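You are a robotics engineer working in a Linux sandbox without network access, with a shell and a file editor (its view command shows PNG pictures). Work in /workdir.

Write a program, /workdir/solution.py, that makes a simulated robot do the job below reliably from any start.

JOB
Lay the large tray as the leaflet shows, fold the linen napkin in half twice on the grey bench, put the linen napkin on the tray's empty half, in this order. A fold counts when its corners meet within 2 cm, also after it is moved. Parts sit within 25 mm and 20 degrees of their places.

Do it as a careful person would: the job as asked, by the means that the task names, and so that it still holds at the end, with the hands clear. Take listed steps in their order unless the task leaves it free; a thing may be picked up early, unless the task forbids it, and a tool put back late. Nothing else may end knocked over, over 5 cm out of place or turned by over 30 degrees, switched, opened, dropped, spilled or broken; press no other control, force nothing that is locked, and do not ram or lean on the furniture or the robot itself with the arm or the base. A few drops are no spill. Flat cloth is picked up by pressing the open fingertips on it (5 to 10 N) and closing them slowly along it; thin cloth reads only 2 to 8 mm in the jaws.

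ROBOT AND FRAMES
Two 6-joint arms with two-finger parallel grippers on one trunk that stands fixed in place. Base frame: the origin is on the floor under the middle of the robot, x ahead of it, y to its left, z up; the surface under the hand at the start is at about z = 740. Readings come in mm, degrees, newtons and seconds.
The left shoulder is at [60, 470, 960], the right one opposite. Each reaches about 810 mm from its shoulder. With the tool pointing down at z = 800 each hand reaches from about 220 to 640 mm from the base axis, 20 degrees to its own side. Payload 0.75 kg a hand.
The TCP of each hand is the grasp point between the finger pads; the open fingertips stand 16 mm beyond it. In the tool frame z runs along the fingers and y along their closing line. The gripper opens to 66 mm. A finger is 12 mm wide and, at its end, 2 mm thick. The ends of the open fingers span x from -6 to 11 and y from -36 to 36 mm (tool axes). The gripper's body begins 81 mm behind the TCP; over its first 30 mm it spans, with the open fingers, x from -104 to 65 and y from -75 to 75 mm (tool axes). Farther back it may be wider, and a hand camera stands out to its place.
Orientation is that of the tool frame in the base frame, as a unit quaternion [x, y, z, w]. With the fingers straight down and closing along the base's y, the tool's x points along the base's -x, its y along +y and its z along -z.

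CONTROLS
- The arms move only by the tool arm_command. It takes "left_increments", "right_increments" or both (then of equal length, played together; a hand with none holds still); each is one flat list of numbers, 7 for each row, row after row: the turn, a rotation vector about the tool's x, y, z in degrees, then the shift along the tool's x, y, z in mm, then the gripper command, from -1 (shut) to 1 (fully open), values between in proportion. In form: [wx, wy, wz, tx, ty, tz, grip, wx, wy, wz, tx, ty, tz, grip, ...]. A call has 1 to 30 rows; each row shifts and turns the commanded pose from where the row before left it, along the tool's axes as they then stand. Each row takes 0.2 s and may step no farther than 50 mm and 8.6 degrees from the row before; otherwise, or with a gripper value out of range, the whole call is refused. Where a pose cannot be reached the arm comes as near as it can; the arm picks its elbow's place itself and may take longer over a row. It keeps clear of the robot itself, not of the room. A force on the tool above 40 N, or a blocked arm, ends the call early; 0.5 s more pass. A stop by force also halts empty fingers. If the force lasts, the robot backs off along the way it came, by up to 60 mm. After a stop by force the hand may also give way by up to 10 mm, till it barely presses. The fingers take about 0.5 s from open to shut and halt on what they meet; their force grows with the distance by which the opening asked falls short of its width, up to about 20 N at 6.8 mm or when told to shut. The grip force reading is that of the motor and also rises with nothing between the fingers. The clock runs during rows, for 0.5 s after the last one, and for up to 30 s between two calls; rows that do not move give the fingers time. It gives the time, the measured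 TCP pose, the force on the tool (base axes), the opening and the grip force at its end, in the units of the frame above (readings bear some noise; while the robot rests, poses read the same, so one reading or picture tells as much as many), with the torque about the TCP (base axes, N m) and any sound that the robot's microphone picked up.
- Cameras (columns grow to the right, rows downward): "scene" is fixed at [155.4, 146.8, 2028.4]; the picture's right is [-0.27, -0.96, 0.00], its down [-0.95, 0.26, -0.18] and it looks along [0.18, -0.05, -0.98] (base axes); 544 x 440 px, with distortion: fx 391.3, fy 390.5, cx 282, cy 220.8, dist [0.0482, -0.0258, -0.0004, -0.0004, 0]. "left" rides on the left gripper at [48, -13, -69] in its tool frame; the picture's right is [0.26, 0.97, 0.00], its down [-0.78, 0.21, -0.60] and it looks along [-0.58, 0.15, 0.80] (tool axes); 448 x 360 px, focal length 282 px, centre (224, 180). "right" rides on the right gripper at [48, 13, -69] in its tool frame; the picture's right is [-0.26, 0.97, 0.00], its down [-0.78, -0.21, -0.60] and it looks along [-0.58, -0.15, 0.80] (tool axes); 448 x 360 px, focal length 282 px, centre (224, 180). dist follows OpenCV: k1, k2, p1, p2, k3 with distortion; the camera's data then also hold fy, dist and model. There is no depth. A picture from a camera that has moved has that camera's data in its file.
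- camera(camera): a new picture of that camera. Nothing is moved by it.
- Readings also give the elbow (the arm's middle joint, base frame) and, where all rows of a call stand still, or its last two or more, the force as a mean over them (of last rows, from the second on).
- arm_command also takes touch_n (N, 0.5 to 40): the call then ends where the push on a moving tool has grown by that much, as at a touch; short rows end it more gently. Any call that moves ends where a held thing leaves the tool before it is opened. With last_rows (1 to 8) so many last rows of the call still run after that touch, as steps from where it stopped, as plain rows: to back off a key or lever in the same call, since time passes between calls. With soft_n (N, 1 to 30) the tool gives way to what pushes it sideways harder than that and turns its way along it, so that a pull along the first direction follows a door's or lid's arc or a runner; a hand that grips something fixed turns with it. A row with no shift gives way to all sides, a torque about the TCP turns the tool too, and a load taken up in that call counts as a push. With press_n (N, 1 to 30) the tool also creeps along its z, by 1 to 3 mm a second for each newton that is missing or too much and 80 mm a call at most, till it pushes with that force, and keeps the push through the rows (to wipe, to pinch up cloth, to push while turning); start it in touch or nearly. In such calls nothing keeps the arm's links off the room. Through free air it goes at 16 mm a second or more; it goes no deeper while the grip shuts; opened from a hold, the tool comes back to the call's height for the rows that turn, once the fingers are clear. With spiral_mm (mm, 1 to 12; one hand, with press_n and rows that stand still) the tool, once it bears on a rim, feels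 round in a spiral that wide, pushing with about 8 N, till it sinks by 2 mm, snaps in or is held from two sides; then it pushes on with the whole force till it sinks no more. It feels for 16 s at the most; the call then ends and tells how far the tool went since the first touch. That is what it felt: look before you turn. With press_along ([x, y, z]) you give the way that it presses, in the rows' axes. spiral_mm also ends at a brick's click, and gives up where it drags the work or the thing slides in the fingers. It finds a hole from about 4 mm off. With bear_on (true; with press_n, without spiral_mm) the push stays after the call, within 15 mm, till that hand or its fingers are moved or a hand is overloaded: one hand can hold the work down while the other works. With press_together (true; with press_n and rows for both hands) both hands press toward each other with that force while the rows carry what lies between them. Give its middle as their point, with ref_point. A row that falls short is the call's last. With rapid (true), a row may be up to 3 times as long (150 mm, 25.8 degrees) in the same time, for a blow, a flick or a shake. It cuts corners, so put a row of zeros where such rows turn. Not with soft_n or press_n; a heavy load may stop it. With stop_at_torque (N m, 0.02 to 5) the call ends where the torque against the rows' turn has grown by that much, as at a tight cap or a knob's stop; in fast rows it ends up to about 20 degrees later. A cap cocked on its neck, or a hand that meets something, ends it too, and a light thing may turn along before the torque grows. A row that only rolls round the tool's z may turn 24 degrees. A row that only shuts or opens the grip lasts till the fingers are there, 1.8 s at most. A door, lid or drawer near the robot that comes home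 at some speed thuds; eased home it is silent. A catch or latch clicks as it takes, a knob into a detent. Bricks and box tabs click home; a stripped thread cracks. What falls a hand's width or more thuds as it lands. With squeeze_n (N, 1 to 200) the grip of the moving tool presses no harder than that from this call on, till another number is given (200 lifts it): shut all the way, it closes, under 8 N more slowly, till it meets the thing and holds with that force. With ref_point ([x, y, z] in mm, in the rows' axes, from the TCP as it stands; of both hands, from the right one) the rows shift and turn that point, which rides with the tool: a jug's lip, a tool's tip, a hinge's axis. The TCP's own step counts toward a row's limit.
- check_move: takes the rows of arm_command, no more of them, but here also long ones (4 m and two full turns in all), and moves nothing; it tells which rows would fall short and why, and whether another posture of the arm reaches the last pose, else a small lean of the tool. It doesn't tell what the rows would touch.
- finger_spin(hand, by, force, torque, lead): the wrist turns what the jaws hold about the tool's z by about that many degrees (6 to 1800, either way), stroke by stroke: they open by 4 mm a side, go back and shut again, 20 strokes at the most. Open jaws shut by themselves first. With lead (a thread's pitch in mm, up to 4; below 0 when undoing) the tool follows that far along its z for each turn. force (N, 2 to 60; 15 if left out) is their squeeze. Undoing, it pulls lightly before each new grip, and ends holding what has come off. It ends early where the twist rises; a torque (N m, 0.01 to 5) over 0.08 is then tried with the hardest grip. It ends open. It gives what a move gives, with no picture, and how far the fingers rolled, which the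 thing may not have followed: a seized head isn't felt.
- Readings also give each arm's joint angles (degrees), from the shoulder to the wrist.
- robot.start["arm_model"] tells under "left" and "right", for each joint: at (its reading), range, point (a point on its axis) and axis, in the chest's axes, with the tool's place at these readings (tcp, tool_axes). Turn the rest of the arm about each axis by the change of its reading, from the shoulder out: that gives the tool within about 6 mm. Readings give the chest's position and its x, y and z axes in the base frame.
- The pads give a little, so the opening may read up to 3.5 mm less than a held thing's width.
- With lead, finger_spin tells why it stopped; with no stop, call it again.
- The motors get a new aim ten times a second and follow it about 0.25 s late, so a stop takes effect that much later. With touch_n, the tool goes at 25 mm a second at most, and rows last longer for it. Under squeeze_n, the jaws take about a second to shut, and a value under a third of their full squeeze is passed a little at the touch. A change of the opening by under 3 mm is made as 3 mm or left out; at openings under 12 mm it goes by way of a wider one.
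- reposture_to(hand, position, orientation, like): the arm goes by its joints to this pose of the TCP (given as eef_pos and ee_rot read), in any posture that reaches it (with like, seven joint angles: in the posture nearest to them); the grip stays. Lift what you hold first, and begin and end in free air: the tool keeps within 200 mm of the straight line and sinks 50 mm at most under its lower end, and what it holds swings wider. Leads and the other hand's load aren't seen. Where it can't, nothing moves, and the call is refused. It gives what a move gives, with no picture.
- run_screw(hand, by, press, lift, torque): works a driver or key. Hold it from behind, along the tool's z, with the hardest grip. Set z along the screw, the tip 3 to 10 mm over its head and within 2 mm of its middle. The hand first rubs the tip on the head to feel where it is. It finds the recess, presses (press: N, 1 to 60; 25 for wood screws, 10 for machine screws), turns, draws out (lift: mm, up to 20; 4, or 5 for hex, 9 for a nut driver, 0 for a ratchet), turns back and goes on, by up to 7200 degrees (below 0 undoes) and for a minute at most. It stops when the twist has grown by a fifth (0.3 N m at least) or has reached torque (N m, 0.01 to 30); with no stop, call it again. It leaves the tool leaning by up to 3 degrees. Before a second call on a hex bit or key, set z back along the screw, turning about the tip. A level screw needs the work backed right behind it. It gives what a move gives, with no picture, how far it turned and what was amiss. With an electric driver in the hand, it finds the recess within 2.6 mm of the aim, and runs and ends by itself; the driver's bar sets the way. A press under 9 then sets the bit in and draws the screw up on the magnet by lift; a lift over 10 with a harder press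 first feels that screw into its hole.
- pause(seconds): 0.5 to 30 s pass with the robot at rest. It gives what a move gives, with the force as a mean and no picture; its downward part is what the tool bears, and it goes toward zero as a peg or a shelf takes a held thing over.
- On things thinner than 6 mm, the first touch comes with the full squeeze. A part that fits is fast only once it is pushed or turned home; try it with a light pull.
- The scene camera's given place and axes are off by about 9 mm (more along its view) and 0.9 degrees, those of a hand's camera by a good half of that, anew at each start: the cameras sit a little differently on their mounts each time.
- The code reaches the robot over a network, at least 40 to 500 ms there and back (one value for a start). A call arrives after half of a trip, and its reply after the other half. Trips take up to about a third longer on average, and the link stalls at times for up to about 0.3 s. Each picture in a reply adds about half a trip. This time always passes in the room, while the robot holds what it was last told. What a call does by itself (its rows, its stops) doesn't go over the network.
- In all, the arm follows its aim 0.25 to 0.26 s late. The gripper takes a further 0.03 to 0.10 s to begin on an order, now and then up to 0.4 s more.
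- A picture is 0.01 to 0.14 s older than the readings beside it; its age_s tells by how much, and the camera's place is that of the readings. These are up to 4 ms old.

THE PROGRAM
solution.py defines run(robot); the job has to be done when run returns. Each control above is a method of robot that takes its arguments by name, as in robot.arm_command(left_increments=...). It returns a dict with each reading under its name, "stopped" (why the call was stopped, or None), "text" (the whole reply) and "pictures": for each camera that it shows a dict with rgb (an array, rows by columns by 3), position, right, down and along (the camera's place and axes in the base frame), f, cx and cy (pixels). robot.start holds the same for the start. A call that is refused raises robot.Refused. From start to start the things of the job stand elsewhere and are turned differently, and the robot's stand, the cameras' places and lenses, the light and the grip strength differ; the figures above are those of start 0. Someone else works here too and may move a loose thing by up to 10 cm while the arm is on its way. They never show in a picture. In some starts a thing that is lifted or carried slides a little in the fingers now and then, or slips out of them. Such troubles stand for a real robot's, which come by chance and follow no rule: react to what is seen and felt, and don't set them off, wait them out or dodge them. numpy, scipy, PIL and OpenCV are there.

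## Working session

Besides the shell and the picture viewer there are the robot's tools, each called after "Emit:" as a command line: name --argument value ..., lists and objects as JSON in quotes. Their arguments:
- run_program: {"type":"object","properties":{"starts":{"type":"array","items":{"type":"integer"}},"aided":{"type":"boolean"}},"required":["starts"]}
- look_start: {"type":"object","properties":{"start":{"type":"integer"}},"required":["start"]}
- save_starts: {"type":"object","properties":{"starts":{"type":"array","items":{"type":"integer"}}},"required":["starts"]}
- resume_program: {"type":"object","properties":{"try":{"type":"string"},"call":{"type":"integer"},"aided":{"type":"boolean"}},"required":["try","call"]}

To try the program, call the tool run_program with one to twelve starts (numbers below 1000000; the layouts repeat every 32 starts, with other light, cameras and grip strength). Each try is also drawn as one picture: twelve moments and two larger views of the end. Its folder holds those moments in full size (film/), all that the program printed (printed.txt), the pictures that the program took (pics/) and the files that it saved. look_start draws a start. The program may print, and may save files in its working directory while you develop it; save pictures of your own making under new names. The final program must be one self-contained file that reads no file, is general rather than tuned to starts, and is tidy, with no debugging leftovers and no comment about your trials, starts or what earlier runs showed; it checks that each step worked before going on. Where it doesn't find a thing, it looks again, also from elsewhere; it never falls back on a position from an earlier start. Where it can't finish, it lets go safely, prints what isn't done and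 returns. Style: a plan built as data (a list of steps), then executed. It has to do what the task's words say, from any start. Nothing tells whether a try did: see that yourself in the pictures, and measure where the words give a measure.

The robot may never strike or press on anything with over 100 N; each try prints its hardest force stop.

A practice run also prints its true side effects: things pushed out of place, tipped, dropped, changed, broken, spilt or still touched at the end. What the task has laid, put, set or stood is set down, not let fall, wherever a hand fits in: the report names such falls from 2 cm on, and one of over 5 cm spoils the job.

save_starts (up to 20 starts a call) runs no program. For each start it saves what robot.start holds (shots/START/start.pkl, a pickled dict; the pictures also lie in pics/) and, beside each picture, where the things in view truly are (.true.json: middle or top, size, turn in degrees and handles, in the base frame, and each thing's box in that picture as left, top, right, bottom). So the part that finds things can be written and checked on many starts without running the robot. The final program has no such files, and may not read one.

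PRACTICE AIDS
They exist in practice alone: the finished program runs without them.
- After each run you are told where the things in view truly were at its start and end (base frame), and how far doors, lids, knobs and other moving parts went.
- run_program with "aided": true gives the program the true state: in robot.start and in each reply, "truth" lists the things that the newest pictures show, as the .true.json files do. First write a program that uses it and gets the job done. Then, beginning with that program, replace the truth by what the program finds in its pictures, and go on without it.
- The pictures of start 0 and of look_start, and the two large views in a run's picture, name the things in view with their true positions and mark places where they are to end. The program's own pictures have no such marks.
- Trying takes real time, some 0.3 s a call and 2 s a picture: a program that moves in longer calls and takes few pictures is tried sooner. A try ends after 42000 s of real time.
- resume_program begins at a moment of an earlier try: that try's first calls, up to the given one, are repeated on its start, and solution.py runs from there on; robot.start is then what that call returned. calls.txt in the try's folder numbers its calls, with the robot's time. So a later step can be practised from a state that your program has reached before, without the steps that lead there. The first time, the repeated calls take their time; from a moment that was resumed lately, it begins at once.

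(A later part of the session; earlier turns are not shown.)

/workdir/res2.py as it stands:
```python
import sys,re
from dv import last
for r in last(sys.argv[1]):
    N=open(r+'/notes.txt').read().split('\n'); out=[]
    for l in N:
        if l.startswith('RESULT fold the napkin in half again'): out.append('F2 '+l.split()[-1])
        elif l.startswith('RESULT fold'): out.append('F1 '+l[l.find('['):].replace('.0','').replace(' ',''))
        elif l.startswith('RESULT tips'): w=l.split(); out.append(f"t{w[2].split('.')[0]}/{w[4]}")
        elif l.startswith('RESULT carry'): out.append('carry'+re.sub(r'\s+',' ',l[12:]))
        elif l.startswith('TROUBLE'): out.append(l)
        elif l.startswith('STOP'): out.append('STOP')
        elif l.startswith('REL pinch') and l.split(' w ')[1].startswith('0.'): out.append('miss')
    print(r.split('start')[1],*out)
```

```bash
cd /workdir && cat src/f_cloth.py
```

```text
# Handling cloth

def tip_pose(point, axes):
    """The tool pose that puts the fingertips' lowest corners on cloth lying at the point."""
    corner = np.clip(axes[..., 2, :1] * -60, -6, 6)
    return point - axes[..., 0] * corner - axes[..., 2] * (TIP + 1.5), axes


def tip_of(pose):
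    return pose[0] - tip_pose(np.zeros(3), pose[1])[0]


def leaning(direction, degrees):
    """The turn that moves a hand's body toward the direction."""
    return spin(np.cross(Z, direction), degrees)


def press(rig, poses, force):
    """Presses the fingertips on at the poses, tilted just as these say."""
    for push in (1.0, force):
        for arm in poses:
            arm.push = push
        rig.follow({arm: [pose] for arm, pose in poses.items()}, step=3, touching=True)
    for _ in range(3):
        tilts = {arm: np.degrees(axes[2, 1] - arm.pose[1][2, 1]) for arm, (_, axes) in poses.items()}
        note("tilts", np.array(list(tilts.values())).round(2).tolist())  # dev
        if max(map(abs, tilts.values())) < 0.25:
            break
        rows = {}
        for arm, tilt in tilts.items():
            position, axes = arm.aim
            back = -tilt - 0.1 * np.sign(tilt) if abs(tilt) > 0.15 else 0
            turned = leaning(unit(at_height(axes[:, 1], 0)), back) @ axes
            rows[arm] = [(position + (axes - turned)[:, 2] * TIP, turned, arm.grip)] * 2
        rig.send(rows)


def close_slowly(rig, poses, opening, drift):
    """Shuts the pressed fingers; the hands drift by this vector for each millimetre that they close."""
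    widths, rows = (opening, *np.arange(opening - 4, 12, -4), 0, 0, 0), {}
    for arm, (position, axes) in poses.items():
        pressed, first, *aims = arm.aims_along([(position + drift * (opening - width), axes) for width in widths])
        rows[arm] = [(pressed[0] + aim[0] - first[0], pressed[1] @ first[1].T @ aim[1], width / 33 - 1)
                     for aim, width in zip(aims, widths[1:])]
    return rig.send(rows)


def hold_above(rig, poses, height, step):
    for arm in poses:
        arm.push = 0.0
    return rig.follow({arm: [(p + Z * height, axes)] for arm, (p, axes) in poses.items()}, step=step)


def descend(rig, poses, opening):
    for arm in poses:
        arm.grip = opening / 33 - 1
    for height, step in ((30, 20), (12, 8), (5, 5)):
        hold_above(rig, poses, height, step)
    note("above", *[(tip_of(arm.pose) - tip_of(pose)) for arm, pose in poses.items()])  # dev


def holds_cloth(arm):
    return 0.7 < arm.width < 10


def pinch(rig, poses, opening, force, drift=np.zeros(3)):
    """Presses the open fingertips on the cloth and closes them slowly along it; tells whether all hands hold it."""
    descend(rig, poses, opening)
    for _ in range(3):
        press(rig, poses, force)
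        before = {arm: arm.pose for arm in poses}  # dev
        if not close_slowly(rig, poses, opening, drift):
            break
        closed = opening - min(arm.width for arm in poses)
        poses, opening = {arm: (p + drift * closed, axes) for arm, (p, axes) in poses.items()}, opening - closed
        for arm in poses:
            arm.grip = opening / 33 - 1
    note_pinch(rig, poses, before); snap(rig, "pinch", *[arm.name for arm in poses]); cloth(rig, "pinch")  # dev
    for arm in poses:
        arm.push = 0.0
    return all(map(holds_cloth, poses))


def release(rig, poses):
    """Puts pinched cloth back where it was taken up, and lets go of it."""
    if any(arm.grip < -0.9 for arm in poses):
        hold_above(rig, poses, 5, 12)
        rig.jaws(poses, 16)
        hold_above(rig, poses, 50, 10)


def hover(table, poses):
    """Takes the hands to where their cameras look down on their poses on the napkin."""
    rig, napkin = table.rig, table.napkin
    table.park(*[arm for arm in rig.arms if arm not in poses])
    for arm in sorted(poses, key=lambda arm: gap(arm.pose[0], napkin.centre)):
        position, axes = poses[arm]
        backward = unit(at_height(axes[:, 0], 0))
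        shifts = np.linspace(1, 0, 8)[:, None] * np.clip(100 - (position - napkin.centre) @ backward, 0, 70)
        spots, arm.grip = position + Z * 130 + backward * shifts, 1.0
        rig.travel({arm: (spots[np.minimum(arm.slack(spots, axes), 2).argmax()], axes)}, table.blocks(), rest=3)


def take_aim(table, poses, sure):
    """The poses on the napkin, corrected by what each hand sees from above them; None if the napkin has moved."""
    hover(table, poses)
    corrected = {}
    for arm, (position, axes) in poses.items():
        TAG[0] = "hover napkin"  # dev
        tip = tip_of((position, axes))
        seen = table.napkin.as_seen(table.rig.look(arm), tip)
        if seen is None and not sure:
            return None
        corrected[arm] = position if seen is None else position + seen - tip, axes
    return corrected


class Fold:
    """A fold that both hands make: they pinch up its line near both ends, let the halves hang and lay them down."""

    CREEP = {"left": 1.5 * X, "right": 0.5 * X}  # how far pressed fingertips slide ahead

    def __init__(self, half, inset, opening, bias, low, taut, lays):
        """The bias keeps the upper half a little shorter, so that the edges under it stay in sight.

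        The lays are the ranges of x, y and heading at which the line may end, and of how far it trails till there."""
        self.half = self.widest = half
        self.inset, self.opening, self.bias, self.low, self.taut = inset, opening, bias, low, taut
        self.lays = np.transpose(combos(*lays))
        self.ridge = opening / 2  # the cloth between the fingers
        self.drop = NAPKIN_SIDE / 2 - self.ridge - 5  # the cloth that hangs under them
        self.trail = NAPKIN_SIDE / 4 - self.ridge  # from them back to the middle of the laid napkin

    @property
    def pitches(self):
        """The pitches toward each other at which the hands do not meet."""
        pitches = np.arange(-8.0, 49, 4)
        return pitches[hull(*tip_pose(np.zeros(3), tool(0, pitches)))[..., 0].max(-1) < self.half - 6]

    def pose(self, arm, middle, angle, pitch, lean=0.0, half=None):
        """A hand's pose at its end of the line, which runs from the right hand toward angle."""
        axes = spin(polar(angle), lean) @ tool(angle + 90 + 90 * arm.side, pitch)
        return tip_pose(middle + polar(angle) * (half or self.half) * arm.side, axes)

    def eases(self, arm, middles, angles, leans, blocks):
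        """The ease of each line (first axis) with each pitch (second) and lean (third)."""
        pose = self.pose(arm, middles[:, None, None], angles[:, None, None], self.pitches[:, None], leans)
        return ease(arm, *pose, blocks, self.opening / 2)

    def prospect(self, table, middles, creases):
        """How easily both hands would pinch napkins with these middles whose creases lie toward these headings."""
        eases = [self.eases(arm, middles, creases + 180, vec(0), table.blocks()) for arm in table.rig.arms]
        return np.minimum(*(each.max((1, 2)) for each in eases))

    def plan(self, table, following):
        """Sets the line, where to lay the fold down with an eye on the following step, and each hand's tilts."""
        rig, corners, blocks = table.rig, table.napkin.corners, table.blocks()
        self.angle = heading(corners[0] - corners[1] + corners[3] - corners[2]) + 90
        left, right = (table.napkin.waist - corners[:2].mean(0)) @ polar(self.angle)
        self.half = np.clip((left - right) / 2 - self.inset, 28, self.widest)
        self.middle = at_height(corners[:2].mean(0), BENCH_Z) + polar(self.angle) * (left - self.inset - self.half)
        ends, aheads, runs = at_height(self.lays[:, :3], BENCH_Z), polar(self.lays[:, 2]), self.lays[:, 3:]
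        area = np.stack([ends + aheads * forward + np.cross(Z, aheads) * side * (self.half + 16)
                         for forward in np.linspace(15 - runs, self.ridge + 10, 5)
                         for side in np.linspace(-1, 1, 7)], 1)
        inside = np.minimum(area[..., 0] - table.front, PLATFORM.beside(area) - 50)
        free = np.min([inside, *[block.beside(area) for block in blocks]], axis=(0, 2)) > 8
        if not free.any():
            raise Trouble("there is no room to lay the napkin down")
        ends, aheads, runs = ends[free], aheads[free], runs[free]
        angles, tops = wrap(heading(aheads), 180) + 90, ends - aheads * runs + Z * (self.drop + 14)
        leans = np.arange(-30.0, 31, 10)
        signed = leans * np.sign(aheads[:, :1])
        worst = np.minimum(following.prospect(table, ends - aheads * self.trail, heading(aheads)), ENOUGH)
        score, choices, index = runs[:, 0] / 12, {}, np.arange(len(ends))
        for arm in rig.arms:
            high, *lows = (self.eases(arm, middles, angles, signed[:, None], blocks) * 1.8
                           for middles in (tops, ends + Z * 5, ends + aheads * (self.ridge + 10) + Z * 5))
            first = self.eases(arm, self.middle[None], vec(self.angle), vec(0), blocks)
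            each = np.minimum(np.minimum(first, high.max(-1, keepdims=True)), np.minimum(np.minimum(*lows), ENOUGH))
            liking = np.minimum(leans, 21) / 10 - np.abs(self.pitches[:, None] - 14) / 30
            pitch, lean = np.unravel_index((each + liking).reshape(len(ends), -1).argmax(1), liking.shape)
            start = (np.minimum(high[index, pitch], ENOUGH) + leans / 10).argmax(1)
            choices[arm] = np.c_[self.pitches[pitch], signed[index, start], signed[index, lean]]
            worst, score = np.minimum(worst, each[index, pitch, lean]), score + liking[pitch, lean] + leans[start] / 15
        best = np.argmax(worst + 3 * np.minimum(worst, 4) + score)
        note("plan fold", self.middle, self.angle, "to", ends[best], angles[best], *[choices[arm][best] for arm in rig.arms], "ease", worst[best], "run", runs[best, 0], "half", self.half)  # dev
        if worst[best] < -3:
            raise Trouble("the hands cannot fold the napkin from where it lies")
        self.top, self.end, self.end_angle, self.ahead = tops[best], ends[best], angles[best], aheads[best]
        self.hands = {arm: choices[arm][best] for arm in rig.arms}
        middle = self.middle - spin(Z, self.angle - self.end_angle) @ self.ahead * self.bias
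        return {arm: self.pose(arm, middle - self.CREEP[arm.name], self.angle, self.hands[arm][0]) for arm in rig.arms}

    def take(self, rig, poses):
        """Pinches the line and lifts it a little; a hand that comes up empty pinches again, with a smaller opening."""
        empty = poses
        for share in (1, 0.65, 0.8):
            if pinch(rig, empty, self.opening * share, 11):
                hold_above(rig, poses, 3, 2)
                note("REL eased", *[a.width for a in rig.arms])  # dev
                hold_above(rig, poses, 25, 6)
                PROBE(self, rig)  # dev
            empty = {arm: pose for arm, pose in poses.items() if not holds_cloth(arm)}
            empty = FAKE(self, poses, empty)  # dev
            if not empty:
                return True
            ready = {arm: [(p + Z * (30 if arm in empty else 3), axes)] for arm, (p, axes) in poses.items()}
            rig.follow(ready, step=10)
        return False

    def within_reach(self, arm, middle, angle, stage, half):
        """A hand's pose at a stage from 0 (pinch) over 1 (top) to 2 (end), leaning as planned or as it can."""
        (pitch, high, low), changes = self.hands[arm], np.arange(-20.0, 21, 4)
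        lean = np.interp(stage, (0, 1, 2), (0, high, low))
        positions, axes = self.pose(arm, middle, angle, pitch, lean + changes, half)
        best = np.argmax(np.minimum(arm.slack(positions, axes), 3) - np.abs(changes) / 10)
        if changes[best]: note("lean changed", arm.name, stage, changes[best], arm.slack(positions, axes)[[5, best]])  # dev
        return positions[best], axes[best]

    def run_through(self, rig, napkin):
        """With the line pinched, lifts it till the halves hang, trails them down on the bench and lets go."""
        tips = [tip_of(arm.pose) for arm in rig.arms]
        middle, half = at_height(np.mean(tips, axis=0), BENCH_Z), gap(*tips) / 2 + self.taut
        angle, up = self.angle + wrap(heading(tips[0] - tips[1]) - self.angle), at_height(middle, self.top[2])
        top, end, ahead, last = self.top, self.end, self.ahead, self.end_angle

        def go(keys, half=half, **options):
            paths = {arm: [self.within_reach(arm, *key, half) for key in keys] for arm in rig.arms}
            return rig.follow(paths, **options)
        lift = [(up + (top - up) * t, angle + (last - angle) * t, t) for t in np.linspace(0, 1, 7)]
        if go(lift, step=18, swing=5, rest=2) and all(map(holds_cloth, rig.arms)):
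            go(lift[-1:], step=18, swing=5, rest=2)
        note("REL up", *[a.width for a in rig.arms], rig.reply["stopped"])  # dev
        if not all(map(holds_cloth, rig.arms)):
            return False
        snap(rig, "hang", "left", "right")  # dev
        glide = gap(top, end) - self.drop + 30
        down = [(top + ahead * min(glide - 5, 90) - Z * 32, last, 1.2), (top + ahead * glide - Z * 35, last, 1.3),
                (top + ahead * (glide + 37) - Z * 66, last, 1.6), (end - ahead * 8 + Z * (self.low + 5), last, 2),
                (end + Z * self.low, last, 2)]
        if go(down, step=14):
            go(down[-2:], step=14)
        note("REL laid", *[a.width for a in rig.arms], rig.reply["stopped"]); snap(rig, "laid", "right"); cloth(rig, "laid")  # dev
        rig.jaws(rig.arms, 14)
        go([(end + ahead * (self.ridge + 10) + Z * z, last, 2) for z in (self.low, 40)], step=10, rest=0)
        go([(end + ahead * (self.ridge + 10) + Z * 100, last, 2)], max(half, 100), step=20, rest=0)
        napkin.folds += 1
        napkin.centre, napkin.yaw = end - ahead * self.trail, heading(ahead) + 90 * (2 - napkin.folds)
        return True


class Drag:
    """One hand draws the folded napkin along by its closed corner, so that the layers stay together.

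    One fingertip pins all layers down while the other one ploughs the crease up against it."""

    opening, depth, aside = 44, 34, 22

    @staticmethod
    def poses(points, yaws, sides, pitches, leans):
        return tip_pose(points, leaning(polar(yaws), leans) @ tool(yaws + sides, pitches))

    @staticmethod
    def hand(table):
        return min(table.rig.arms, key=lambda arm: gap(arm.shoulder, table.tray.centre))

    def prospect(self, table, middles, creases):
        """How easily napkins with these middles and headings would be taken, even if letting go turns them a little."""
        grips, yaws = middles + spin(Z, creases) @ vec(62, self.aside - 54, 0), creases + 10
        sides, pitches = combos((-90, 90), range(-8, 41, 8))
        poses = self.poses(grips[:, None], yaws[:, None], sides, pitches, 3)
        return ease(self.hand(table), *poses, table.blocks(), 30).max(1) + 4

    @staticmethod
    def track(napkin, grip, goal, arrival):
        """Points for the fingertips that leave the napkin's middle at the goal, and how far it has turned at each."""
        lead, first = gap(grip, napkin.centre), heading(grip - napkin.centre)
        t = np.linspace(0, 1, 49)[:, None]
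        shares = (1 - t) ** 3, 3 * t * (1 - t) ** 2, 3 * t * t * (1 - t), t ** 3
        goal = goal + polar(arrival + 95) * 7
        end, span = goal + polar(arrival) * lead, gap(goal, napkin.centre)
        for _ in range(3):
            marks = grip, grip + polar(first) * span * 0.15, end - polar(arrival) * span * 0.6, end
            points = sum(mark * share for mark, share in zip(marks, shares))
            middles = [napkin.centre]
            for point in points[1:]:
                middles.append(point + polar(heading(middles[-1] - point)) * lead)
            end = end + at_height(goal - middles[-1], 0)
        turns = np.unwrap(heading(points - middles), period=360) - first
        gone = np.r_[0, np.cumsum(gap(points[1:], points[:-1]))]
        points[:, 2] = np.minimum(grip[2] + gone * 0.8, goal[2] + np.minimum(6 + (gone[-1] - gone) * 0.6, 32))
        return points[::4], turns[::4]

    def plan(self, table, goal):
        """Chooses the track and the hand's tilts along it; to reach far, the hand twists against the crease."""
        arm, napkin, corners, blocks = self.hand(table), table.napkin, table.napkin.corners, table.blocks()
        crease = unit(corners[0] - corners[3])
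        grip = corners[3] + crease * self.aside + np.cross(Z, crease) * self.depth
        grip[2] = table.level(napkin, napkin.centre) + 2
        sides, first, last, lean, twist = combos((-90, 90), *[range(-32, 41, 8)] * 2, (10, 20, 30), (0, -14, -28))
        outward, options = polar(heading(crease) - 90 + twist), []
        for askew in (0, -20, 20):
            points, turns = self.track(napkin, grip, goal, table.tray.yaw - 50 + askew)
            t = np.linspace(0, 1, len(points))[:, None]
            pitches = first + (last - first) * t
            leans = 2.5 + (7.5 + twist) * np.minimum(5 * t, 1) + (lean - 10 - twist) * t
            yaws = heading(outward) + turns[:, None] - twist * t
            poses = self.poses(points[:, None] - crease * twist[:, None] / 3, yaws, sides, pitches, leans)
            start = poses[0][0] + outward * self.opening / 2, poses[1][0]
            smooth = np.abs(np.diff(arm.joints(*poses), axis=0)).max((0, 2)) < 90
            eases = np.where(smooth, np.minimum(ease(arm, *poses, blocks, 30).min(0), ease(arm, *start, blocks)), -99)
            liking = lean / 15 + twist / 7 - np.abs(pitches - 8).mean(0) / 30 - np.abs(last - first) / 25
            merits = np.minimum(eases, 6) + 2 * np.minimum(eases, 2) + liking - abs(askew) / 5
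            best = merits.argmax()
            path = list(zip(poses[0][:, best], poses[1][:, best]))
            options.append((merits[best], eases[best], outward[best], path, yaws[-1, best]))
            note("option", askew, eases[best], sides[best], first[best], last[best], lean[best], twist[best], yaws[-1, best])  # dev
        _, easiest, self.outward, self.path, self.yaw = max(options, key=lambda option: option[0])
        note("option taken", easiest, self.yaw, heading(self.outward) - heading(crease) + 90)  # dev
        if easiest < -1:
            raise Trouble("no hand can draw the napkin onto the tray")
        self.arm, self.goal = arm, goal
        return {arm: (self.path[0][0] + self.outward * self.opening / 2, self.path[0][1])}

    def take(self, rig, poses):
        return pinch(rig, poses, self.opening, 5, -self.outward * 0.55)

    def run_through(self, rig, napkin):
        arm, (position, axes) = self.arm, self.path[-1]
        stopped = rig.follow({arm: self.path[1:]}, step=16)
        note("REL drawn", arm.width, stopped); snap(rig, "drawn", arm.name); cloth(rig, "drawn")  # dev
        held = holds_cloth(arm) and not stopped
        position, axes = (position, axes) if held else arm.pose
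        rig.jaws([arm], 14)
        rig.follow({arm: [(position + polar(self.yaw) * 24 + Z * z, axes) for z in (2, 80)]}, step=10)
        if held:
            napkin.centre, napkin.yaw = self.goal, self.yaw
        else:
            napkin.centre = position - polar(napkin.yaw - 55) * 50
        return held


def corner_hold(table, arms, point, across, pitch=16, offset=np.zeros(3)):
    """A hand and its pose with the fingertips astride the point along the heading across, or that offset from it."""
    askew, sides, pitches = combos(range(-45, 46, 15), (-90, 90), range(-24, 41, 4))
    positions, axes = tip_pose(point, tool(across + askew + sides, pitches))
    positions = positions + axes @ offset
    eases = np.array([np.minimum(ease(arm, positions, axes, table.blocks(), 40), ENOUGH) for arm in arms])
    merits = eases + 3 * np.minimum(eases, 3) - np.abs(pitches - pitch) / 8 - np.abs(askew) / 4
    hand, best = np.unravel_index(merits.argmax(), merits.shape)
    note("plan corner", arms[hand].name, across, askew[best], sides[best], pitches[best], eases[hand, best])  # dev
    if eases[hand, best] < 0:
        raise Trouble("no hand reaches the napkin's open corner")
    return arms[hand], (positions[best], axes[best])


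def slide_together(table, arm, tips):
    """Presses one fingertip on each of two tips of cloth, a little way inward, and slides them toward each other."""
    rig, opening = table.rig, min(gap(*tips) + 8, 60)
    _, pose = corner_hold(table, [arm], tips.mean(0) + polar(table.napkin.yaw - 45) * 6.5, heading(tips[1] - tips[0]))
    table.send(arm, (pose[0] + Z * 60, pose[1]), opening)
    descend(rig, {arm: pose}, opening)
    press(rig, {arm: pose}, 7)
    snap(rig, "slide", arm.name); before = {arm: arm.pose}  # dev
    rig.jaws([arm], *np.linspace(opening, 13.5, int(opening / 4) - 2)[1:])
    note_pinch(rig, {arm: pose}, before); snap(rig, "slid", arm.name)  # dev
    hold_above(rig, {arm: pose}, 40, 8)
    table.napkin.slides += 1
```

Emit:
run_program --starts '[256,257,258,259,260,261,262,263,264,265,266,267]' --aided true

```text
start 256: the program ran to its end; ended at 526 s after 248 calls; force stops 0; side effects: none; picture: runs/041_start256/film.png
truly, at the start (base frame, mm): green saucer middle [326.0, 265.0, 751.0], turned -85.0 degrees; green cup middle [639.0, 252.0, 771.0], turned 117.0 degrees; sugar sachet middle [566.0, -303.0, 781.0], turned -78.0 degrees; linen napkin middle [400.0, -50.0, 740.0], its own corners [[255.0, 85.0, 740.0], [265.0, -195.0, 740.0], [545.0, -185.0, 740.0], [535.0, 95.0, 740.0]], 100% lying open; grey bench top [560.0, -150.0, 740.0], turned -90.0 degrees; tray's empty half top [390.0, -332.0, 748.0], turned -90.0 degrees; large wooden tray middle [390.0, -415.0, 748.0], turned -90.0 degrees; sugar holder middle [566.0, -303.0, 752.0], turned -78.0 degrees; leaflet middle [737.0, -483.0, 873.0], turned -98.0 degrees
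truly, at the end (base frame, mm): green saucer middle [425.0, -499.0, 759.0], turned -82.0 degrees; green cup middle [409.0, -493.0, 787.0], turned -176.0 degrees; sugar sachet middle [310.0, -503.0, 750.0], turned 180.0 degrees; linen napkin middle [399.0, -343.0, 753.0], its own corners [[344.0, -277.0, 753.0], [349.0, -275.0, 754.0], [346.0, -268.0, 755.0], [343.0, -283.0, 752.0]], 16% lying open; grey bench top [560.0, -150.0, 740.0], turned -90.0 degrees; tray's empty half top [390.0, -332.0, 748.0], turned -90.0 degrees; large wooden tray middle [390.0, -415.0, 748.0], turned -90.0 degrees

start 257: the program ran to its end; ended at 603 s after 244 calls; force stops 0; side effects: none; picture: runs/041_start257/film.png
truly, at the start (base frame, mm): green saucer middle [337.0, 254.0, 751.0], turned -117.0 degrees; green cup middle [594.0, 213.0, 771.0], turned 32.0 degrees; sugar sachet middle [635.0, -357.0, 781.0], turned -95.0 degrees; linen napkin middle [450.0, -50.0, 740.0], its own corners [[305.0, 85.0, 740.0], [315.0, -195.0, 740.0], [595.0, -185.0, 740.0], [585.0, 95.0, 740.0]], 100% lying open; grey bench top [610.0, -150.0, 740.0], turned -90.0 degrees; tray's empty half top [440.0, -332.0, 748.0], turned -90.0 degrees; large wooden tray middle [440.0, -415.0, 748.0], turned -90.0 degrees; sugar holder middle [635.0, -357.0, 752.0], turned -95.0 degrees; leaflet middle [806.0, -377.0, 873.0], turned -96.0 degrees
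truly, at the end (base frame, mm): green saucer middle [475.0, -501.0, 759.0], turned -115.0 degrees; green cup middle [462.0, -502.0, 786.0], turned 178.0 degrees; sugar sachet middle [360.0, -507.0, 750.0], turned -180.0 degrees; linen napkin middle [445.0, -331.0, 753.0], its own corners [[395.0, -264.0, 748.0], [394.0, -270.0, 749.0], [393.0, -264.0, 748.0], [392.0, -274.0, 748.0]], 17% lying open; grey bench top [610.0, -150.0, 740.0], turned -90.0 degrees; tray's empty half top [440.0, -332.0, 748.0], turned -90.0 degrees; large wooden tray middle [440.0, -415.0, 748.0], turned -90.0 degrees

start 258: the program ran to its end; ended at 448 s after 225 calls; force stops 0; side effects: none; picture: runs/041_start258/film.png
truly, at the start (base frame, mm): green saucer middle [366.0, 304.0, 751.0], turned -102.0 degrees; green cup middle [646.0, 289.0, 771.0], turned 149.0 degrees; sugar sachet middle [629.0, -267.0, 781.0], turned -84.0 degrees; linen napkin middle [450.0, 50.0, 740.0], its own corners [[305.0, 185.0, 740.0], [315.0, -95.0, 740.0], [595.0, -85.0, 740.0], [585.0, 195.0, 740.0]], 100% lying open; grey bench top [610.0, -50.0, 740.0], turned -90.0 degrees; tray's empty half top [440.0, -232.0, 748.0], turned -90.0 degrees
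truly, at the end (base frame, mm): green saucer middle [475.0, -396.0, 759.0], turned -99.0 degrees; green cup middle [462.0, -398.0, 786.0], turned -178.0 degrees; sugar sachet middle [358.0, -401.0, 750.0], turned -179.0 degrees; linen napkin middle [437.0, -246.0, 752.0], its own corners [[392.0, -170.0, 748.0], [383.0, -174.0, 752.0], [381.0, -173.0, 749.0], [384.0, -185.0, 749.0]], 18% lying open; grey bench top [610.0, -50.0, 740.0], turned -90.0 degrees; tray's empty half top [440.0, -232.0, 748.0], turned -90.0 degrees; large wooden tray middle [440.0, -315.0, 748.0], turned -90.0 degrees

start 259: the program ran to its end; ended at 571 s after 243 calls; force stops 0; side effects: none; picture: runs/041_start259/film.png
truly, at the start (base frame, mm): green saucer middle [417.0, 437.0, 751.0], turned 99.0 degrees; green cup middle [656.0, 191.0, 771.0], turned 133.0 degrees; sugar sachet middle [572.0, -59.0, 781.0], turned -113.0 degrees; linen napkin middle [343.0, 234.0, 740.0], its own corners [[204.0, 375.0, 740.0], [202.0, 95.0, 740.0], [482.0, 93.0, 740.0], [484.0, 373.0, 740.0]], 100% lying open; grey bench top [560.0, 100.0, 740.0], turned -90.0 degrees; tray's empty half top [390.0, -82.0, 748.0], turned -90.0 degrees; brass finial middle [400.0, -890.0, 775.0], turned -90.0 degrees; brass finial middle [450.0, -890.0, 775.0], turned -90.0 degrees; post board middle [420.0, -940.0, 757.0], turned -90.0 degrees
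truly, at the end (base frame, mm): green saucer middle [427.0, -251.0, 759.0], turned 100.0 degrees; green cup middle [416.0, -249.0, 787.0], turned 175.0 degrees; sugar sachet middle [311.0, -254.0, 750.0], turned -178.0 degrees; linen napkin middle [388.0, -111.0, 754.0], its own corners [[319.0, -65.0, 750.0], [319.0, -68.0, 750.0], [317.0, -69.0, 748.0], [321.0, -71.0, 748.0]], 16% lying open; grey bench top [560.0, 100.0, 740.0], turned -90.0 degrees; tray's empty half top [390.0, -82.0, 748.0], turned -90.0 degrees

start 260: the program ran to its end; ended at 535 s after 208 calls; force stops 0; side effects: none; picture: runs/041_start260/film.png
truly, at the start (base frame, mm): green saucer middle [359.0, 208.0, 751.0], turned -117.0 degrees; green cup middle [550.0, 224.0, 771.0], turned -72.0 degrees; sugar sachet middle [649.0, -345.0, 781.0], turned -92.0 degrees; linen napkin middle [481.0, -106.0, 740.0], its own corners [[335.0, 28.0, 740.0], [347.0, -252.0, 740.0], [627.0, -240.0, 740.0], [615.0, 40.0, 740.0]], 100% lying open; grey bench top [610.0, -200.0, 740.0], turned -90.0 degrees; tray's empty half top [440.0, -382.0, 748.0], turned -90.0 degrees
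truly, at the end (base frame, mm): green saucer middle [477.0, -549.0, 759.0], turned -117.0 degrees; green cup middle [469.0, -549.0, 787.0], turned -180.0 degrees; sugar sachet middle [360.0, -553.0, 750.0], turned -180.0 degrees; linen napkin middle [443.0, -383.0, 753.0], its own corners [[378.0, -331.0, 754.0], [376.0, -324.0, 755.0], [378.0, -316.0, 756.0], [379.0, -328.0, 754.0]], 18% lying open; grey bench top [610.0, -200.0, 740.0], turned -90.0 degrees; tray's empty half top [440.0, -382.0, 748.0], turned -90.0 degrees; large wooden tray middle [440.0, -465.0, 748.0], turned -90.0 degrees

start 261: the program ran to its end; ended at 540 s after 258 calls; force stops 0; side effects: none; picture: runs/041_start261/film.png
truly, at the start (base frame, mm): green saucer middle [366.0, 334.0, 751.0], turned 16.0 degrees; green cup middle [634.0, 200.0, 771.0], turned 46.0 degrees; sugar sachet middle [581.0, -113.0, 781.0], turned -66.0 degrees; linen napkin middle [400.0, 0.0, 740.0], its own corners [[255.0, 135.0, 740.0], [265.0, -145.0, 740.0], [545.0, -135.0, 740.0], [535.0, 145.0, 740.0]], 100% lying open; grey bench top [560.0, -100.0, 740.0], turned -90.0 degrees; tray's empty half top [390.0, -282.0, 748.0], turned -90.0 degrees; microwave timer dial middle [550.0, 877.0, 1007.0], turned to 0.0 degrees (shut 0.0, open 300.0); large wooden tray middle [390.0, -365.0, 748.0], turned -90.0 degrees; sugar holder middle [581.0, -113.0, 752.0], turned -66.0 degrees
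truly, at the end (base frame, mm): green saucer middle [430.0, -451.0, 759.0], turned 16.0 degrees; green cup middle [417.0, -455.0, 786.0], turned -177.0 degrees; sugar sachet middle [308.0, -450.0, 750.0], turned -1.0 degrees; linen napkin middle [398.0, -281.0, 753.0], its own corners [[363.0, -199.0, 754.0], [350.0, -209.0, 752.0], [327.0, -229.0, 750.0], [339.0, -226.0, 750.0]], 18% lying open; grey bench top [560.0, -100.0, 740.0], turned -90.0 degrees; tray's empty half top [390.0, -282.0, 748.0], turned -90.0 degrees; large wooden tray middle [390.0, -365.0, 748.0], turned -90.0 degrees
truly, parts that move: microwave timer dial turns from 0 (shut) to 300 (open) degrees: 0 at the start, 0 to 0 on the way, 0 at the end

start 262: the program ran to its end; ended at 448 s after 205 calls; force stops 0; side effects: none; picture: runs/041_start262/film.png
truly, at the start (base frame, mm): green saucer middle [329.0, 146.0, 751.0], turned 71.0 degrees; green cup middle [638.0, 179.0, 771.0], turned -68.0 degrees; sugar sachet middle [625.0, -276.0, 781.0], turned -76.0 degrees; linen napkin middle [450.0, -100.0, 740.0], its own corners [[305.0, 35.0, 740.0], [315.0, -245.0, 740.0], [595.0, -235.0, 740.0], [585.0, 45.0, 740.0]], 100% lying open; grey bench top [610.0, -200.0, 740.0], turned -90.0 degrees; tray's empty half top [440.0, -382.0, 748.0], turned -90.0 degrees; large wooden tray middle [440.0, -465.0, 748.0], turned -90.0 degrees; sugar holder middle [625.0, -276.0, 752.0], turned -76.0 degrees; leaflet middle [821.0, -462.0, 873.0], turned -82.0 degrees
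truly, at the end (base frame, mm): green saucer middle [479.0, -544.0, 759.0], turned 42.0 degrees; green cup middle [466.0, -545.0, 786.0], turned -179.0 degrees; sugar sachet middle [361.0, -555.0, 750.0], turned -179.0 degrees; linen napkin middle [441.0, -396.0, 752.0], its own corners [[361.0, -359.0, 750.0], [358.0, -359.0, 749.0], [364.0, -355.0, 748.0], [364.0, -359.0, 750.0]], 18% lying open; grey bench top [610.0, -200.0, 740.0], turned -90.0 degrees; tray's empty half top [440.0, -382.0, 748.0], turned -90.0 degrees; large wooden tray middle [440.0, -465.0, 748.0], turned -90.0 degrees

start 263: the program ran to its end; ended at 477 s after 223 calls; force stops 0; side effects: none; picture: runs/041_start263/film.png
truly, at the start (base frame, mm): green saucer middle [338.0, 184.0, 751.0], turned -86.0 degrees; green cup middle [524.0, 92.0, 771.0], turned -37.0 degrees; sugar sachet middle [629.0, -354.0, 781.0], turned -80.0 degrees; linen napkin middle [450.0, -150.0, 740.0], its own corners [[305.0, -15.0, 740.0], [315.0, -295.0, 740.0], [595.0, -285.0, 740.0], [585.0, -5.0, 740.0]], 100% lying open; tray's empty half top [440.0, -432.0, 748.0], turned -90.0 degrees; large wooden tray middle [440.0, -515.0, 748.0], turned -90.0 degrees; sugar holder middle [629.0, -354.0, 752.0], turned -80.0 degrees; leaflet middle [781.0, -471.0, 873.0], turned -86.0 degrees
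truly, at the end (base frame, mm): green saucer middle [473.0, -601.0, 759.0], turned -116.0 degrees; green cup middle [458.0, -602.0, 786.0], turned -172.0 degrees; sugar sachet middle [357.0, -603.0, 750.0], turned 0.0 degrees; linen napkin middle [442.0, -436.0, 752.0], its own corners [[382.0, -378.0, 753.0], [381.0, -379.0, 748.0], [394.0, -376.0, 748.0], [378.0, -384.0, 748.0]], 18% lying open; grey bench top [610.0, -250.0, 740.0], turned -90.0 degrees; tray's empty half top [440.0, -432.0, 748.0], turned -90.0 degrees; large wooden tray middle [440.0, -515.0, 748.0], turned -90.0 degrees

start 264: the program ran to its end; ended at 462 s after 213 calls; force stops 0; side effects: none; picture: runs/041_start264/film.png
truly, at the start (base frame, mm): green saucer middle [335.0, 175.0, 751.0], turned 176.0 degrees; green cup middle [521.0, 274.0, 771.0], turned 164.0 degrees; sugar sachet middle [625.0, -260.0, 781.0], turned -106.0 degrees; linen napkin middle [450.0, -50.0, 740.0], its own corners [[305.0, 85.0, 740.0], [315.0, -195.0, 740.0], [595.0, -185.0, 740.0], [585.0, 95.0, 740.0]], 100% lying open; grey bench top [610.0, -150.0, 740.0], turned -90.0 degrees; tray's empty half top [440.0, -332.0, 748.0], turned -90.0 degrees; large wooden tray middle [440.0, -415.0, 748.0], turned -90.0 degrees; sugar holder middle [625.0, -260.0, 752.0], turned -106.0 degrees
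truly, at the end (base frame, mm): green saucer middle [477.0, -500.0, 759.0], turned 151.0 degrees; green cup middle [460.0, -499.0, 786.0], turned -177.0 degrees; sugar sachet middle [361.0, -501.0, 750.0], turned 0.0 degrees; linen napkin middle [438.0, -346.0, 752.0], its own corners [[379.0, -287.0, 748.0], [378.0, -279.0, 753.0], [374.0, -279.0, 748.0], [374.0, -295.0, 749.0]], 17% lying open; grey bench top [610.0, -150.0, 740.0], turned -90.0 degrees; tray's empty half top [440.0, -332.0, 748.0], turned -90.0 degrees; large wooden tray middle [440.0, -415.0, 748.0], turned -90.0 degrees

start 265: the program ran to its end; ended at 453 s after 225 calls; force stops 0; side effects: none; picture: runs/041_start265/film.png
truly, at the start (base frame, mm): green saucer middle [356.0, 323.0, 751.0], turned -86.0 degrees; green cup middle [665.0, 180.0, 771.0], turned -74.0 degrees; sugar sachet middle [629.0, -223.0, 781.0], turned -75.0 degrees; linen napkin middle [442.0, 42.0, 740.0], its own corners [[290.0, 168.0, 740.0], [316.0, -110.0, 740.0], [594.0, -84.0, 740.0], [568.0, 194.0, 740.0]], 100% lying open; grey bench top [610.0, -50.0, 740.0], turned -90.0 degrees; tray's empty half top [440.0, -232.0, 748.0], turned -90.0 degrees; brass finial middle [400.0, -1040.0, 775.0], turned -90.0 degrees; dark post middle [400.0, -1090.0, 830.0], turned -90.0 degrees; brass finial middle [450.0, -1040.0, 775.0], turned -90.0 degrees; dark post middle [450.0, -1090.0, 830.0], turned -90.0 degrees
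truly, at the end (base frame, mm): green saucer middle [479.0, -400.0, 759.0], turned -81.0 degrees; green cup middle [462.0, -400.0, 786.0], turned 173.0 degrees; sugar sachet middle [359.0, -401.0, 750.0], turned -180.0 degrees; linen napkin middle [443.0, -234.0, 752.0], its own corners [[363.0, -186.0, 748.0], [370.0, -195.0, 750.0], [367.0, -194.0, 749.0], [370.0, -191.0, 749.0]], 19% lying open; grey bench top [610.0, -50.0, 740.0], turned -90.0 degrees; tray's empty half top [440.0, -232.0, 748.0], turned -90.0 degrees; large wooden tray middle [440.0, -315.0, 748.0], turned -90.0 degrees

start 266: the program ran to its end; ended at 510 s after 228 calls; force stops 0; side effects: none; picture: runs/041_start266/film.png
truly, at the start (base frame, mm): green saucer middle [368.0, 233.0, 751.0], turned -86.0 degrees; green cup middle [552.0, 271.0, 771.0], turned 130.0 degrees; sugar sachet middle [582.0, -230.0, 781.0], turned -88.0 degrees; linen napkin middle [381.0, -53.0, 740.0], its own corners [[248.0, 94.0, 740.0], [234.0, -186.0, 740.0], [514.0, -199.0, 740.0], [528.0, 80.0, 740.0]], 100% lying open; grey bench top [560.0, -150.0, 740.0], turned -90.0 degrees; tray's empty half top [390.0, -332.0, 748.0], turned -90.0 degrees; large wooden tray middle [390.0, -415.0, 748.0], turned -90.0 degrees
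truly, at the end (base frame, mm): green saucer middle [424.0, -497.0, 759.0], turned -84.0 degrees; green cup middle [405.0, -495.0, 786.0], turned -173.0 degrees; sugar sachet middle [309.0, -498.0, 750.0], turned 0.0 degrees; linen napkin middle [395.0, -337.0, 752.0], its own corners [[336.0, -272.0, 748.0], [336.0, -273.0, 753.0], [345.0, -269.0, 754.0], [335.0, -280.0, 749.0]], 17% lying open; grey bench top [560.0, -150.0, 740.0], turned -90.0 degrees; tray's empty half top [390.0, -332.0, 748.0], turned -90.0 degrees; large wooden tray middle [390.0, -415.0, 748.0], turned -90.0 degrees

start 267: the program ran to its end; ended at 485 s after 225 calls; force stops 0; side effects: none; picture: runs/041_start267/film.png
truly, at the start (base frame, mm): green saucer middle [400.0, 396.0, 751.0], turned -84.0 degrees; green cup middle [582.0, 274.0, 771.0], turned -81.0 degrees; sugar sachet middle [566.0, -218.0, 781.0], turned -94.0 degrees; linen napkin middle [386.0, 16.0, 740.0], its own corners [[239.0, 148.0, 740.0], [254.0, -131.0, 740.0], [533.0, -116.0, 740.0], [518.0, 163.0, 740.0]], 100% lying open; grey bench top [560.0, -100.0, 740.0], turned -90.0 degrees; tray's empty half top [390.0, -282.0, 748.0], turned -90.0 degrees; microwave timer dial middle [550.0, 876.0, 1007.0], turned to 0.0 degrees (shut 0.0, open 300.0); microwave power dial middle [550.0, 876.0, 1104.0], turned to 180.0 degrees (shut 0.0, open 180.0); large wooden tray middle [390.0, -365.0, 748.0], turned -90.0 degrees; sugar holder middle [566.0, -218.0, 752.0], turned -94.0 degrees
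truly, at the end (base frame, mm): green saucer middle [425.0, -449.0, 759.0], turned -83.0 degrees; green cup middle [414.0, -448.0, 787.0], turned -176.0 degrees; sugar sachet middle [308.0, -451.0, 750.0], turned -180.0 degrees; linen napkin middle [384.0, -304.0, 752.0], its own corners [[321.0, -240.0, 748.0], [322.0, -241.0, 750.0], [319.0, -240.0, 749.0], [322.0, -249.0, 749.0]], 18% lying open; grey bench top [560.0, -100.0, 740.0], turned -90.0 degrees; tray's empty half top [390.0, -282.0, 748.0], turned -90.0 degrees; large wooden tray middle [390.0, -365.0, 748.0], turned -90.0 degrees
truly, parts that move: microwave timer dial turns from 0 (shut) to 300 (open) degrees: 0 at the start, 0 to 0 on the way, 0 at the end; microwave power dial turns from 0 (shut) to 180 (open) degrees: 180 at the start, 180 to 180 on the way, 180 at the end
```

```bash
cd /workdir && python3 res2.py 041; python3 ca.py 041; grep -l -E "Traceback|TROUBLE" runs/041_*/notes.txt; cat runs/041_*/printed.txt
```

```text
256 STOP F1 [8,6,6,8] F2 12 t8/12 carry [-6.3 -4.5 0. ] -10.27 t5/16
257 F1 [3,4,4,3] F2 15 t6/15 carry [-7.4 0.2 0. ] -10.99 t17/18 t7/10
258 F1 [6,2,2,6] F2 16 t12/16 carry [-15.3 -11.1 0. ] -9.68 t13/17
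259 F1 [4,7,7,4] F2 15 t16/15 t7/7 carry [-22.1 -27.6 0. ] 6.99 t9/7
260 F1 [4,2,2,4] F2 9 t6/9 carry [-13.1 0.6 0. ] -2.74 t6/15
261 F1 [10,5,5,10] F2 42 t5/42 carry [-6.3 6.8 0. ] -18.64 t9/47
262 F1 [1,8,8,1] F2 6 t3/6 carry [-15.7 -16.7 0. ] 15.01 t7/7
263 F1 [11,9,9,11] F2 13 t12/13 carry [-7.7 -4.8 0. ] -1.65 t17/23 t8/18
264 F1 [2,5,5,2] F2 23 t3/23 carry [-14.4 -11.8 0. ] -5.44 t5/17
265 F1 [7,2,2,7] F2 8 t5/8 carry [-11.8 -7.4 0. ] 7.53 t11/12
266 F1 [8,3,3,8] F2 15 t12/15 carry [-10. -5.3 0. ] -10.76 t6/16
267 F1 [5,2,2,5] F2 12 t6/12 carry [-21.4 -22.3 0. ] -3.05 t6/9
256  | F1 lean -30,20 w1 L[-6, 6] R[-3, 5] h21 o0.42 | F2 93>90 w[1.9, 5.4] lv[0.1, 0.2] asym -15 [-1,5] [-2,5] [-2,12] h23 = 12 | C 15>15>15
257  | F1 lean -30,30 w1 L[-2, 1] R[-4, 2] h9 o0.43 | F2 103>90 w[2.0, 2.2] lv[-0.1, -0.6] asym -0 [-10,11] [-5,4] [1,10] h18 = 15 | C 16>18>10
258  | F1 lean -30,20 w1 L[6, 1] R[-2, -1] h15 o0.43 | F2 94>90 w[1.9, 2.1] lv[0.1, -0.3] asym 2 [-5,15] [2,10] [5,11] h18 = 16 | C 15>16>17
259  | F1 lean -20,20 w1 L[4, 2] R[7, 3] h16 o0.42 | F2 95>75 w[1.9, 2.2] lv[-0.2, 0.0] asym 6 [-5,13] [-4,11] [4,2] h21 = 14 | C 8>7>6
260  | F1 lean 30,-20 w-1 L[4, 1] R[2, 1] h15 o0.44 | F2 84>90 w[2.0, 2.2] lv[0.0, -0.2] asym 3 [-2,8] [-2,1] [-4,-1] h18 = 9 | C 16>16>15
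261  | F1 lean -30,20 w1 L[9, -2] R[-2, -3] h14 o0.44 | F2 94>90 w[4.0, 2.1] lv[-0.0, -0.5] asym 3 [-19,29] [-17,26] [11,-1] h31 = 42 | C 45>47>47
262  | F1 lean 10,-20 w-1 L[0, 0] R[-8, 0] h15 o0.44 | F2 74>90 w[2.0, 2.2] lv[-0.1, -0.1] asym 2 [-6,1] [-4,-3] [-3,-1] h23 = 6 | C 10>8>7
263  | F1 lean 20,-20 w-1 L[-11, 1] R[-9, 2] h11 o0.45 | F2 75>90 w[1.9, 2.2] lv[-0.4, -0.0] asym -5 [-10,-2] [-3,-10] [-4,2] h15 = 12 | C 26>23>18
264  | F1 lean -30,20 w1 L[1, 1] R[1, 0] h14 o0.41 | F2 93>90 w[2.1, 2.1] lv[-0.2, -0.9] asym 2 [-4,6] [-3,22] [-1,21] h18 = 22 | C 20>15>16
265  | F1 lean -30,30 w1 L[7, -1] R[-1, -1] h12 o0.47 | F2 105>75 w[1.9, 2.1] lv[0.0, -0.2] asym 15 [4,6] [4,-2] [4,0] h19 = 8 | C 9>12>11
266  | F1 lean -30,20 w1 L[7, -3] R[0, -3] h11 o0.44 | F2 94>90 w[1.9, 2.1] lv[0.1, -0.4] asym -0 [-2,8] [-1,7] [-10,11] h17 = 15 | C 16>14>15
267  | F1 lean -30,20 w1 L[4, 2] R[1, 1] h11 o0.44 | F2 95>90 w[6.5, 2.3] lv[-0.2, -0.2] asym -4 [1,9] [2,9] [2,12] h17 = 12 | C 11>9>9
```

```bash
cd /workdir && cat ca.py && grep -n -E "napkin|REL|RESULT|STOP|plan fold" runs/041_start261/notes.txt | sed -n '1,200p' | cut -c1-230 | tail -60; grep STOP runs/041_start256/notes.txt
```

```text
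# cloth table: per start fold 1 mismatch, fold 2 offsets (top pair minus bottom pair: along = toward free end, tang = toward open edge), carry
from dv import *
import re,json
def own(l):
    t=thing(l['truth'],'linen napkin'); return None if not t else A(t['own_corners'])[:,:2]
def spread(c): return round(np.linalg.norm(c[:,None]-c,axis=2).max())
def nums(s): return [float(x) for x in re.findall(r'-?\d+\.?\d*',s)]
rows=[]
for r in last(sys.argv[1]):
    s=r.split('start')[1]
    if not glob.glob(r+'/log.pkl'): continue
    L=pickle.load(open(r+'/log.pkl','rb')); N=open(r+'/notes.txt').read().split('\n')
    var=next(l for l in N if l.startswith('VARIANT')); var=re.sub(r"[{}' ]","",var[8:]); var=','.join(x for x in re.findall(r'\w+:(?:\([^)]*\)|[^,]+)',var) if x.split(':')[0] in sys.argv[2:])
    laid=[i for i,l in enumerate(L) if l['tag']=='laid']; out=[f'{s:>3} {var}']
    pos={int(l.split()[1]):k for k,l in enumerate(N) if l.startswith('pic ')}
    for f,i in enumerate(laid[:2]):
        before=N[:pos[i]]; plan=nums([l for l in before if l.startswith('plan fold')][-1])
        mid,ang,end,eang=A(plan[:2]),plan[3],A(plan[4:6]),plan[7]
        p=max(k for k in range(i) if L[k]['tag']=='pinch'); cp=next(own(L[k]) for k in (p,p-1) if own(L[k]) is not None)
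        j=next((k for k in range(i+1,len(L)) if L[k]['tag'].startswith('locate nap') and own(L[k]) is not None),None)
        if j is None: break
        c=own(L[j]); t=thing(L[j]['truth'],'linen napkin')
        n0,n1=polar(ang-90)[:2],polar(eang-90)[:2]; way=np.sign((end-c.mean(0))@n1); ahead=n1*way; left=polar(eang)[:2]
        top=((cp-mid)@n0*way<0)
        pin=[l for l in before if l.startswith('REL pinch')][-2:]; w=[nums(l.split(' w ')[1])[0] for l in pin]; lv=[nums(l)[1] for l in pin]
        asym=abs((cp[top].mean(0)-mid)@n0)-abs((cp[~top].mean(0)-mid)@n0)
        B=np.c_[-ahead,left]
        if f==0:
            lr=(cp-mid)@polar(ang)[:2]>0
            d=[(c[top&m].mean(0)-c[~top&m].mean(0))@B for m in (lr,~lr)]
            out.append(f"F1 lean {plan[10]:.0f},{plan[13]:.0f} w{way:.0f} L{d[0].round().astype(int).tolist()} R{d[1].round().astype(int).tolist()} h{t['top_z']-740:.0f} o{t['lies_open']}")
            upper=top
        else:
            ref=c[~top&~upper].mean(0)   # outer corner of the bottom pair
            pts=[(c[m].mean(0)-ref)@B for m in (~top&upper,top&upper,top&~upper)]
            out.append(f"F2 {ang:.0f}>{eang:.0f} w{w} lv{lv} asym {asym:.0f} "+' '.join(str(q.round().astype(int).tolist()) for q in pts).replace(', ',',')+f" h{t['top_z']-740:.0f} = {spread(c)}")
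    dr=[i for i,l in enumerate(L) if l['tag']=='drawn']
    if dr:
        cs=[own(L[k]) for k in (dr[0]-1,dr[0],len(L)-1)]; out.append('C '+'>'.join(str(spread(c)) if c is not None else '?' for c in cs))
    print(' | '.join(out))
202:plan fold [407.7  -6.3 740. ] 91.38 to [400.  20. 740.] 5.0 [ -4.  30. -30.] [12. 30. 20.] ease 8.73 run 185.0 half 124.0
203:pic 59 left hover napkin None
205:pic 60 right hover napkin None
209:REL pinch l level 0.1 0.1 shift 1.1 0.6 z 0.6 F 20 w 2.7 None
210:REL pinch r level 0.2 0.1 shift 0.9 0.3 z 0.9 F 18 w 1.8 None
213:  napkin pinch [[290, 129, 740], [309, -150, 745], [519, -140, 740], [509, 140, 740]] 761.0 0.79 [[290, 129], [309, -150], [519, -140], [509, 140]]
214:REL eased 1.8 1.8
215:REL up 1.8 1.8 None
220:REL laid 1.8 1.8 None
222:  napkin laid [[527, 136, 741], [249, 109, 741], [251, 112, 740], [531, 126, 740]] 767.0 0.4 [[249, 109], [258, 5], [536, 32], [527, 136]]
223:pic 66 right locate napkin None
224:see napkin 0.92 [392.6  62.8 740. ] 3.12
226:ERR napkin [4.6 3.8 0. ] 
227:  napkin seen [[524, 132, 741], [244, 113, 744], [247, 115, 740], [527, 123, 740]] 754.0 0.44 [[244, 113], [256, -7], [528, 15], [524, 132]]
228:RESULT fold the napkin in half 406.8 [10.0, 5.0, 5.0, 10.0]
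229:pic 67 right locate napkin None
230:see napkin 0.92 [392.6  62.8 740. ] 3.12
232:ERR napkin [4.6 3.8 0. ] 
233:  napkin seen [[524, 132, 741], [244, 113, 744], [247, 115, 740], [527, 123, 740]] 754.0 0.44 [[244, 113], [256, -7], [528, 15], [524, 132]]
234:plan fold [390.   65.6 740. ] 93.58 to [470.   0. 740.] 90.0 [36. 30. 10.] [36. 30. 10.] ease 9.0 run 230.0 half 42.65
235:pic 68 left hover napkin None
237:pic 69 right hover napkin None
241:REL pinch l level 0.2 -0.0 shift 2.3 2.9 z 2.7 F 19 w 4.0 None
242:REL pinch r level 0.2 -0.5 shift 1.0 2.0 z 2.6 F 18 w 2.1 None
245:  napkin pinch [[489, 132, 741], [277, 114, 743], [280, 116, 740], [494, 121, 740]] 761.0 0.33 [[277, 114], [288, -7], [497, 17], [489, 132]]
246:REL eased 1.8 2.1
247:REL up 1.8 2.1 None
250:REL laid 1.8 2.1 None
252:  napkin laid [[376, 67, 740], [369, 63, 742], [344, 37, 741], [357, 37, 741]] 772.0 0.19 [[369, 63], [361, -57], [468, -59], [469, 59]]
253:pic 75 right locate napkin None
254:see napkin 0.8 [424.8   1.5 740. ] -1.56
256:ERR napkin [-1.6  8.9  0. ] 
257:  napkin seen [[376, 67, 742], [374, 64, 742], [346, 37, 740], [357, 38, 740]] 771.0 0.2 [[346, 37], [362, -56], [481, -57], [486, 55]]
258:RESULT fold the napkin in half again 465.3 42
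262:RESULT tips 5.66 true 42
263:RESULT make the napkin's corners meet 474.3 42
267:pic 78 right locate napkin None
268:see napkin 0.81 [424.6   1.4 740. ] -1.49
270:ERR napkin [-0.9  9.2  0. ] 
271:  napkin seen [[376, 67, 742], [374, 64, 742], [346, 37, 740], [357, 38, 740]] 771.0 0.2 [[346, 37], [362, -56], [481, -57], [486, 55]]
276:pic 79 right hover napkin None
278:pic 80 right locate napkin None
279:see napkin 0.8 [424.6   1.  740. ] -2.09
281:ERR napkin [-1.4  9.1  0. ] 
282:  napkin seen [[376, 67, 742], [374, 64, 742], [346, 37, 740], [357, 38, 740]] 771.0 0.2 [[346, 37], [362, -56], [481, -57], [486, 55]]
287:pic 81 right hover napkin None
291:REL pinch r level -2.6 -2.2 shift 0.9 -17.1 z 1.2 F 7 w 2.2 None
293:  napkin pinch [[384, 62, 744], [375, 58, 744], [353, 30, 740], [365, 31, 740]] 766.0 0.17 [[374, -66], [459, -58], [488, 46], [375, 58]]
294:REL drawn 2.2 None
296:  napkin drawn [[363, -199, 755], [350, -210, 753], [327, -229, 750], [339, -226, 750]] 773.0 0.18 [[335, -322], [417, -332], [465, -229], [363, -199]]
297:pic 84 right locate napkin None
298:see napkin 0.56 [ 382.2 -269.3  748. ] -21.76
300:see napkin 0.65 [ 392.7 -272.3  748. ] -19.19
302:ERR napkin [-7.1  8.8  8. ] 
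303:  napkin seen [[363, -199, 754], [350, -209, 752], [327, -229, 750], [339, -226, 750]] 773.0 0.18 [[335, -324], [427, -328], [465, -228], [363, -199]]
304:RESULT carry [-6.3  6.8  0. ] -18.64
305:RESULT put the napkin on the tray's empty half 524.3 47
309:RESULT tips 9.84 true 47
310:RESULT make the napkin's corners meet on the tray 528.3 47
322:RESULT see that the tray is still laid 536.1 
STOP 150.5 stopped in row 7 (right hand): the held thing left the tool; the commanded pose is now the measured one [('right', [365.0, -24.0, 802.0], [0.0, 1.0, 0.0])]
```

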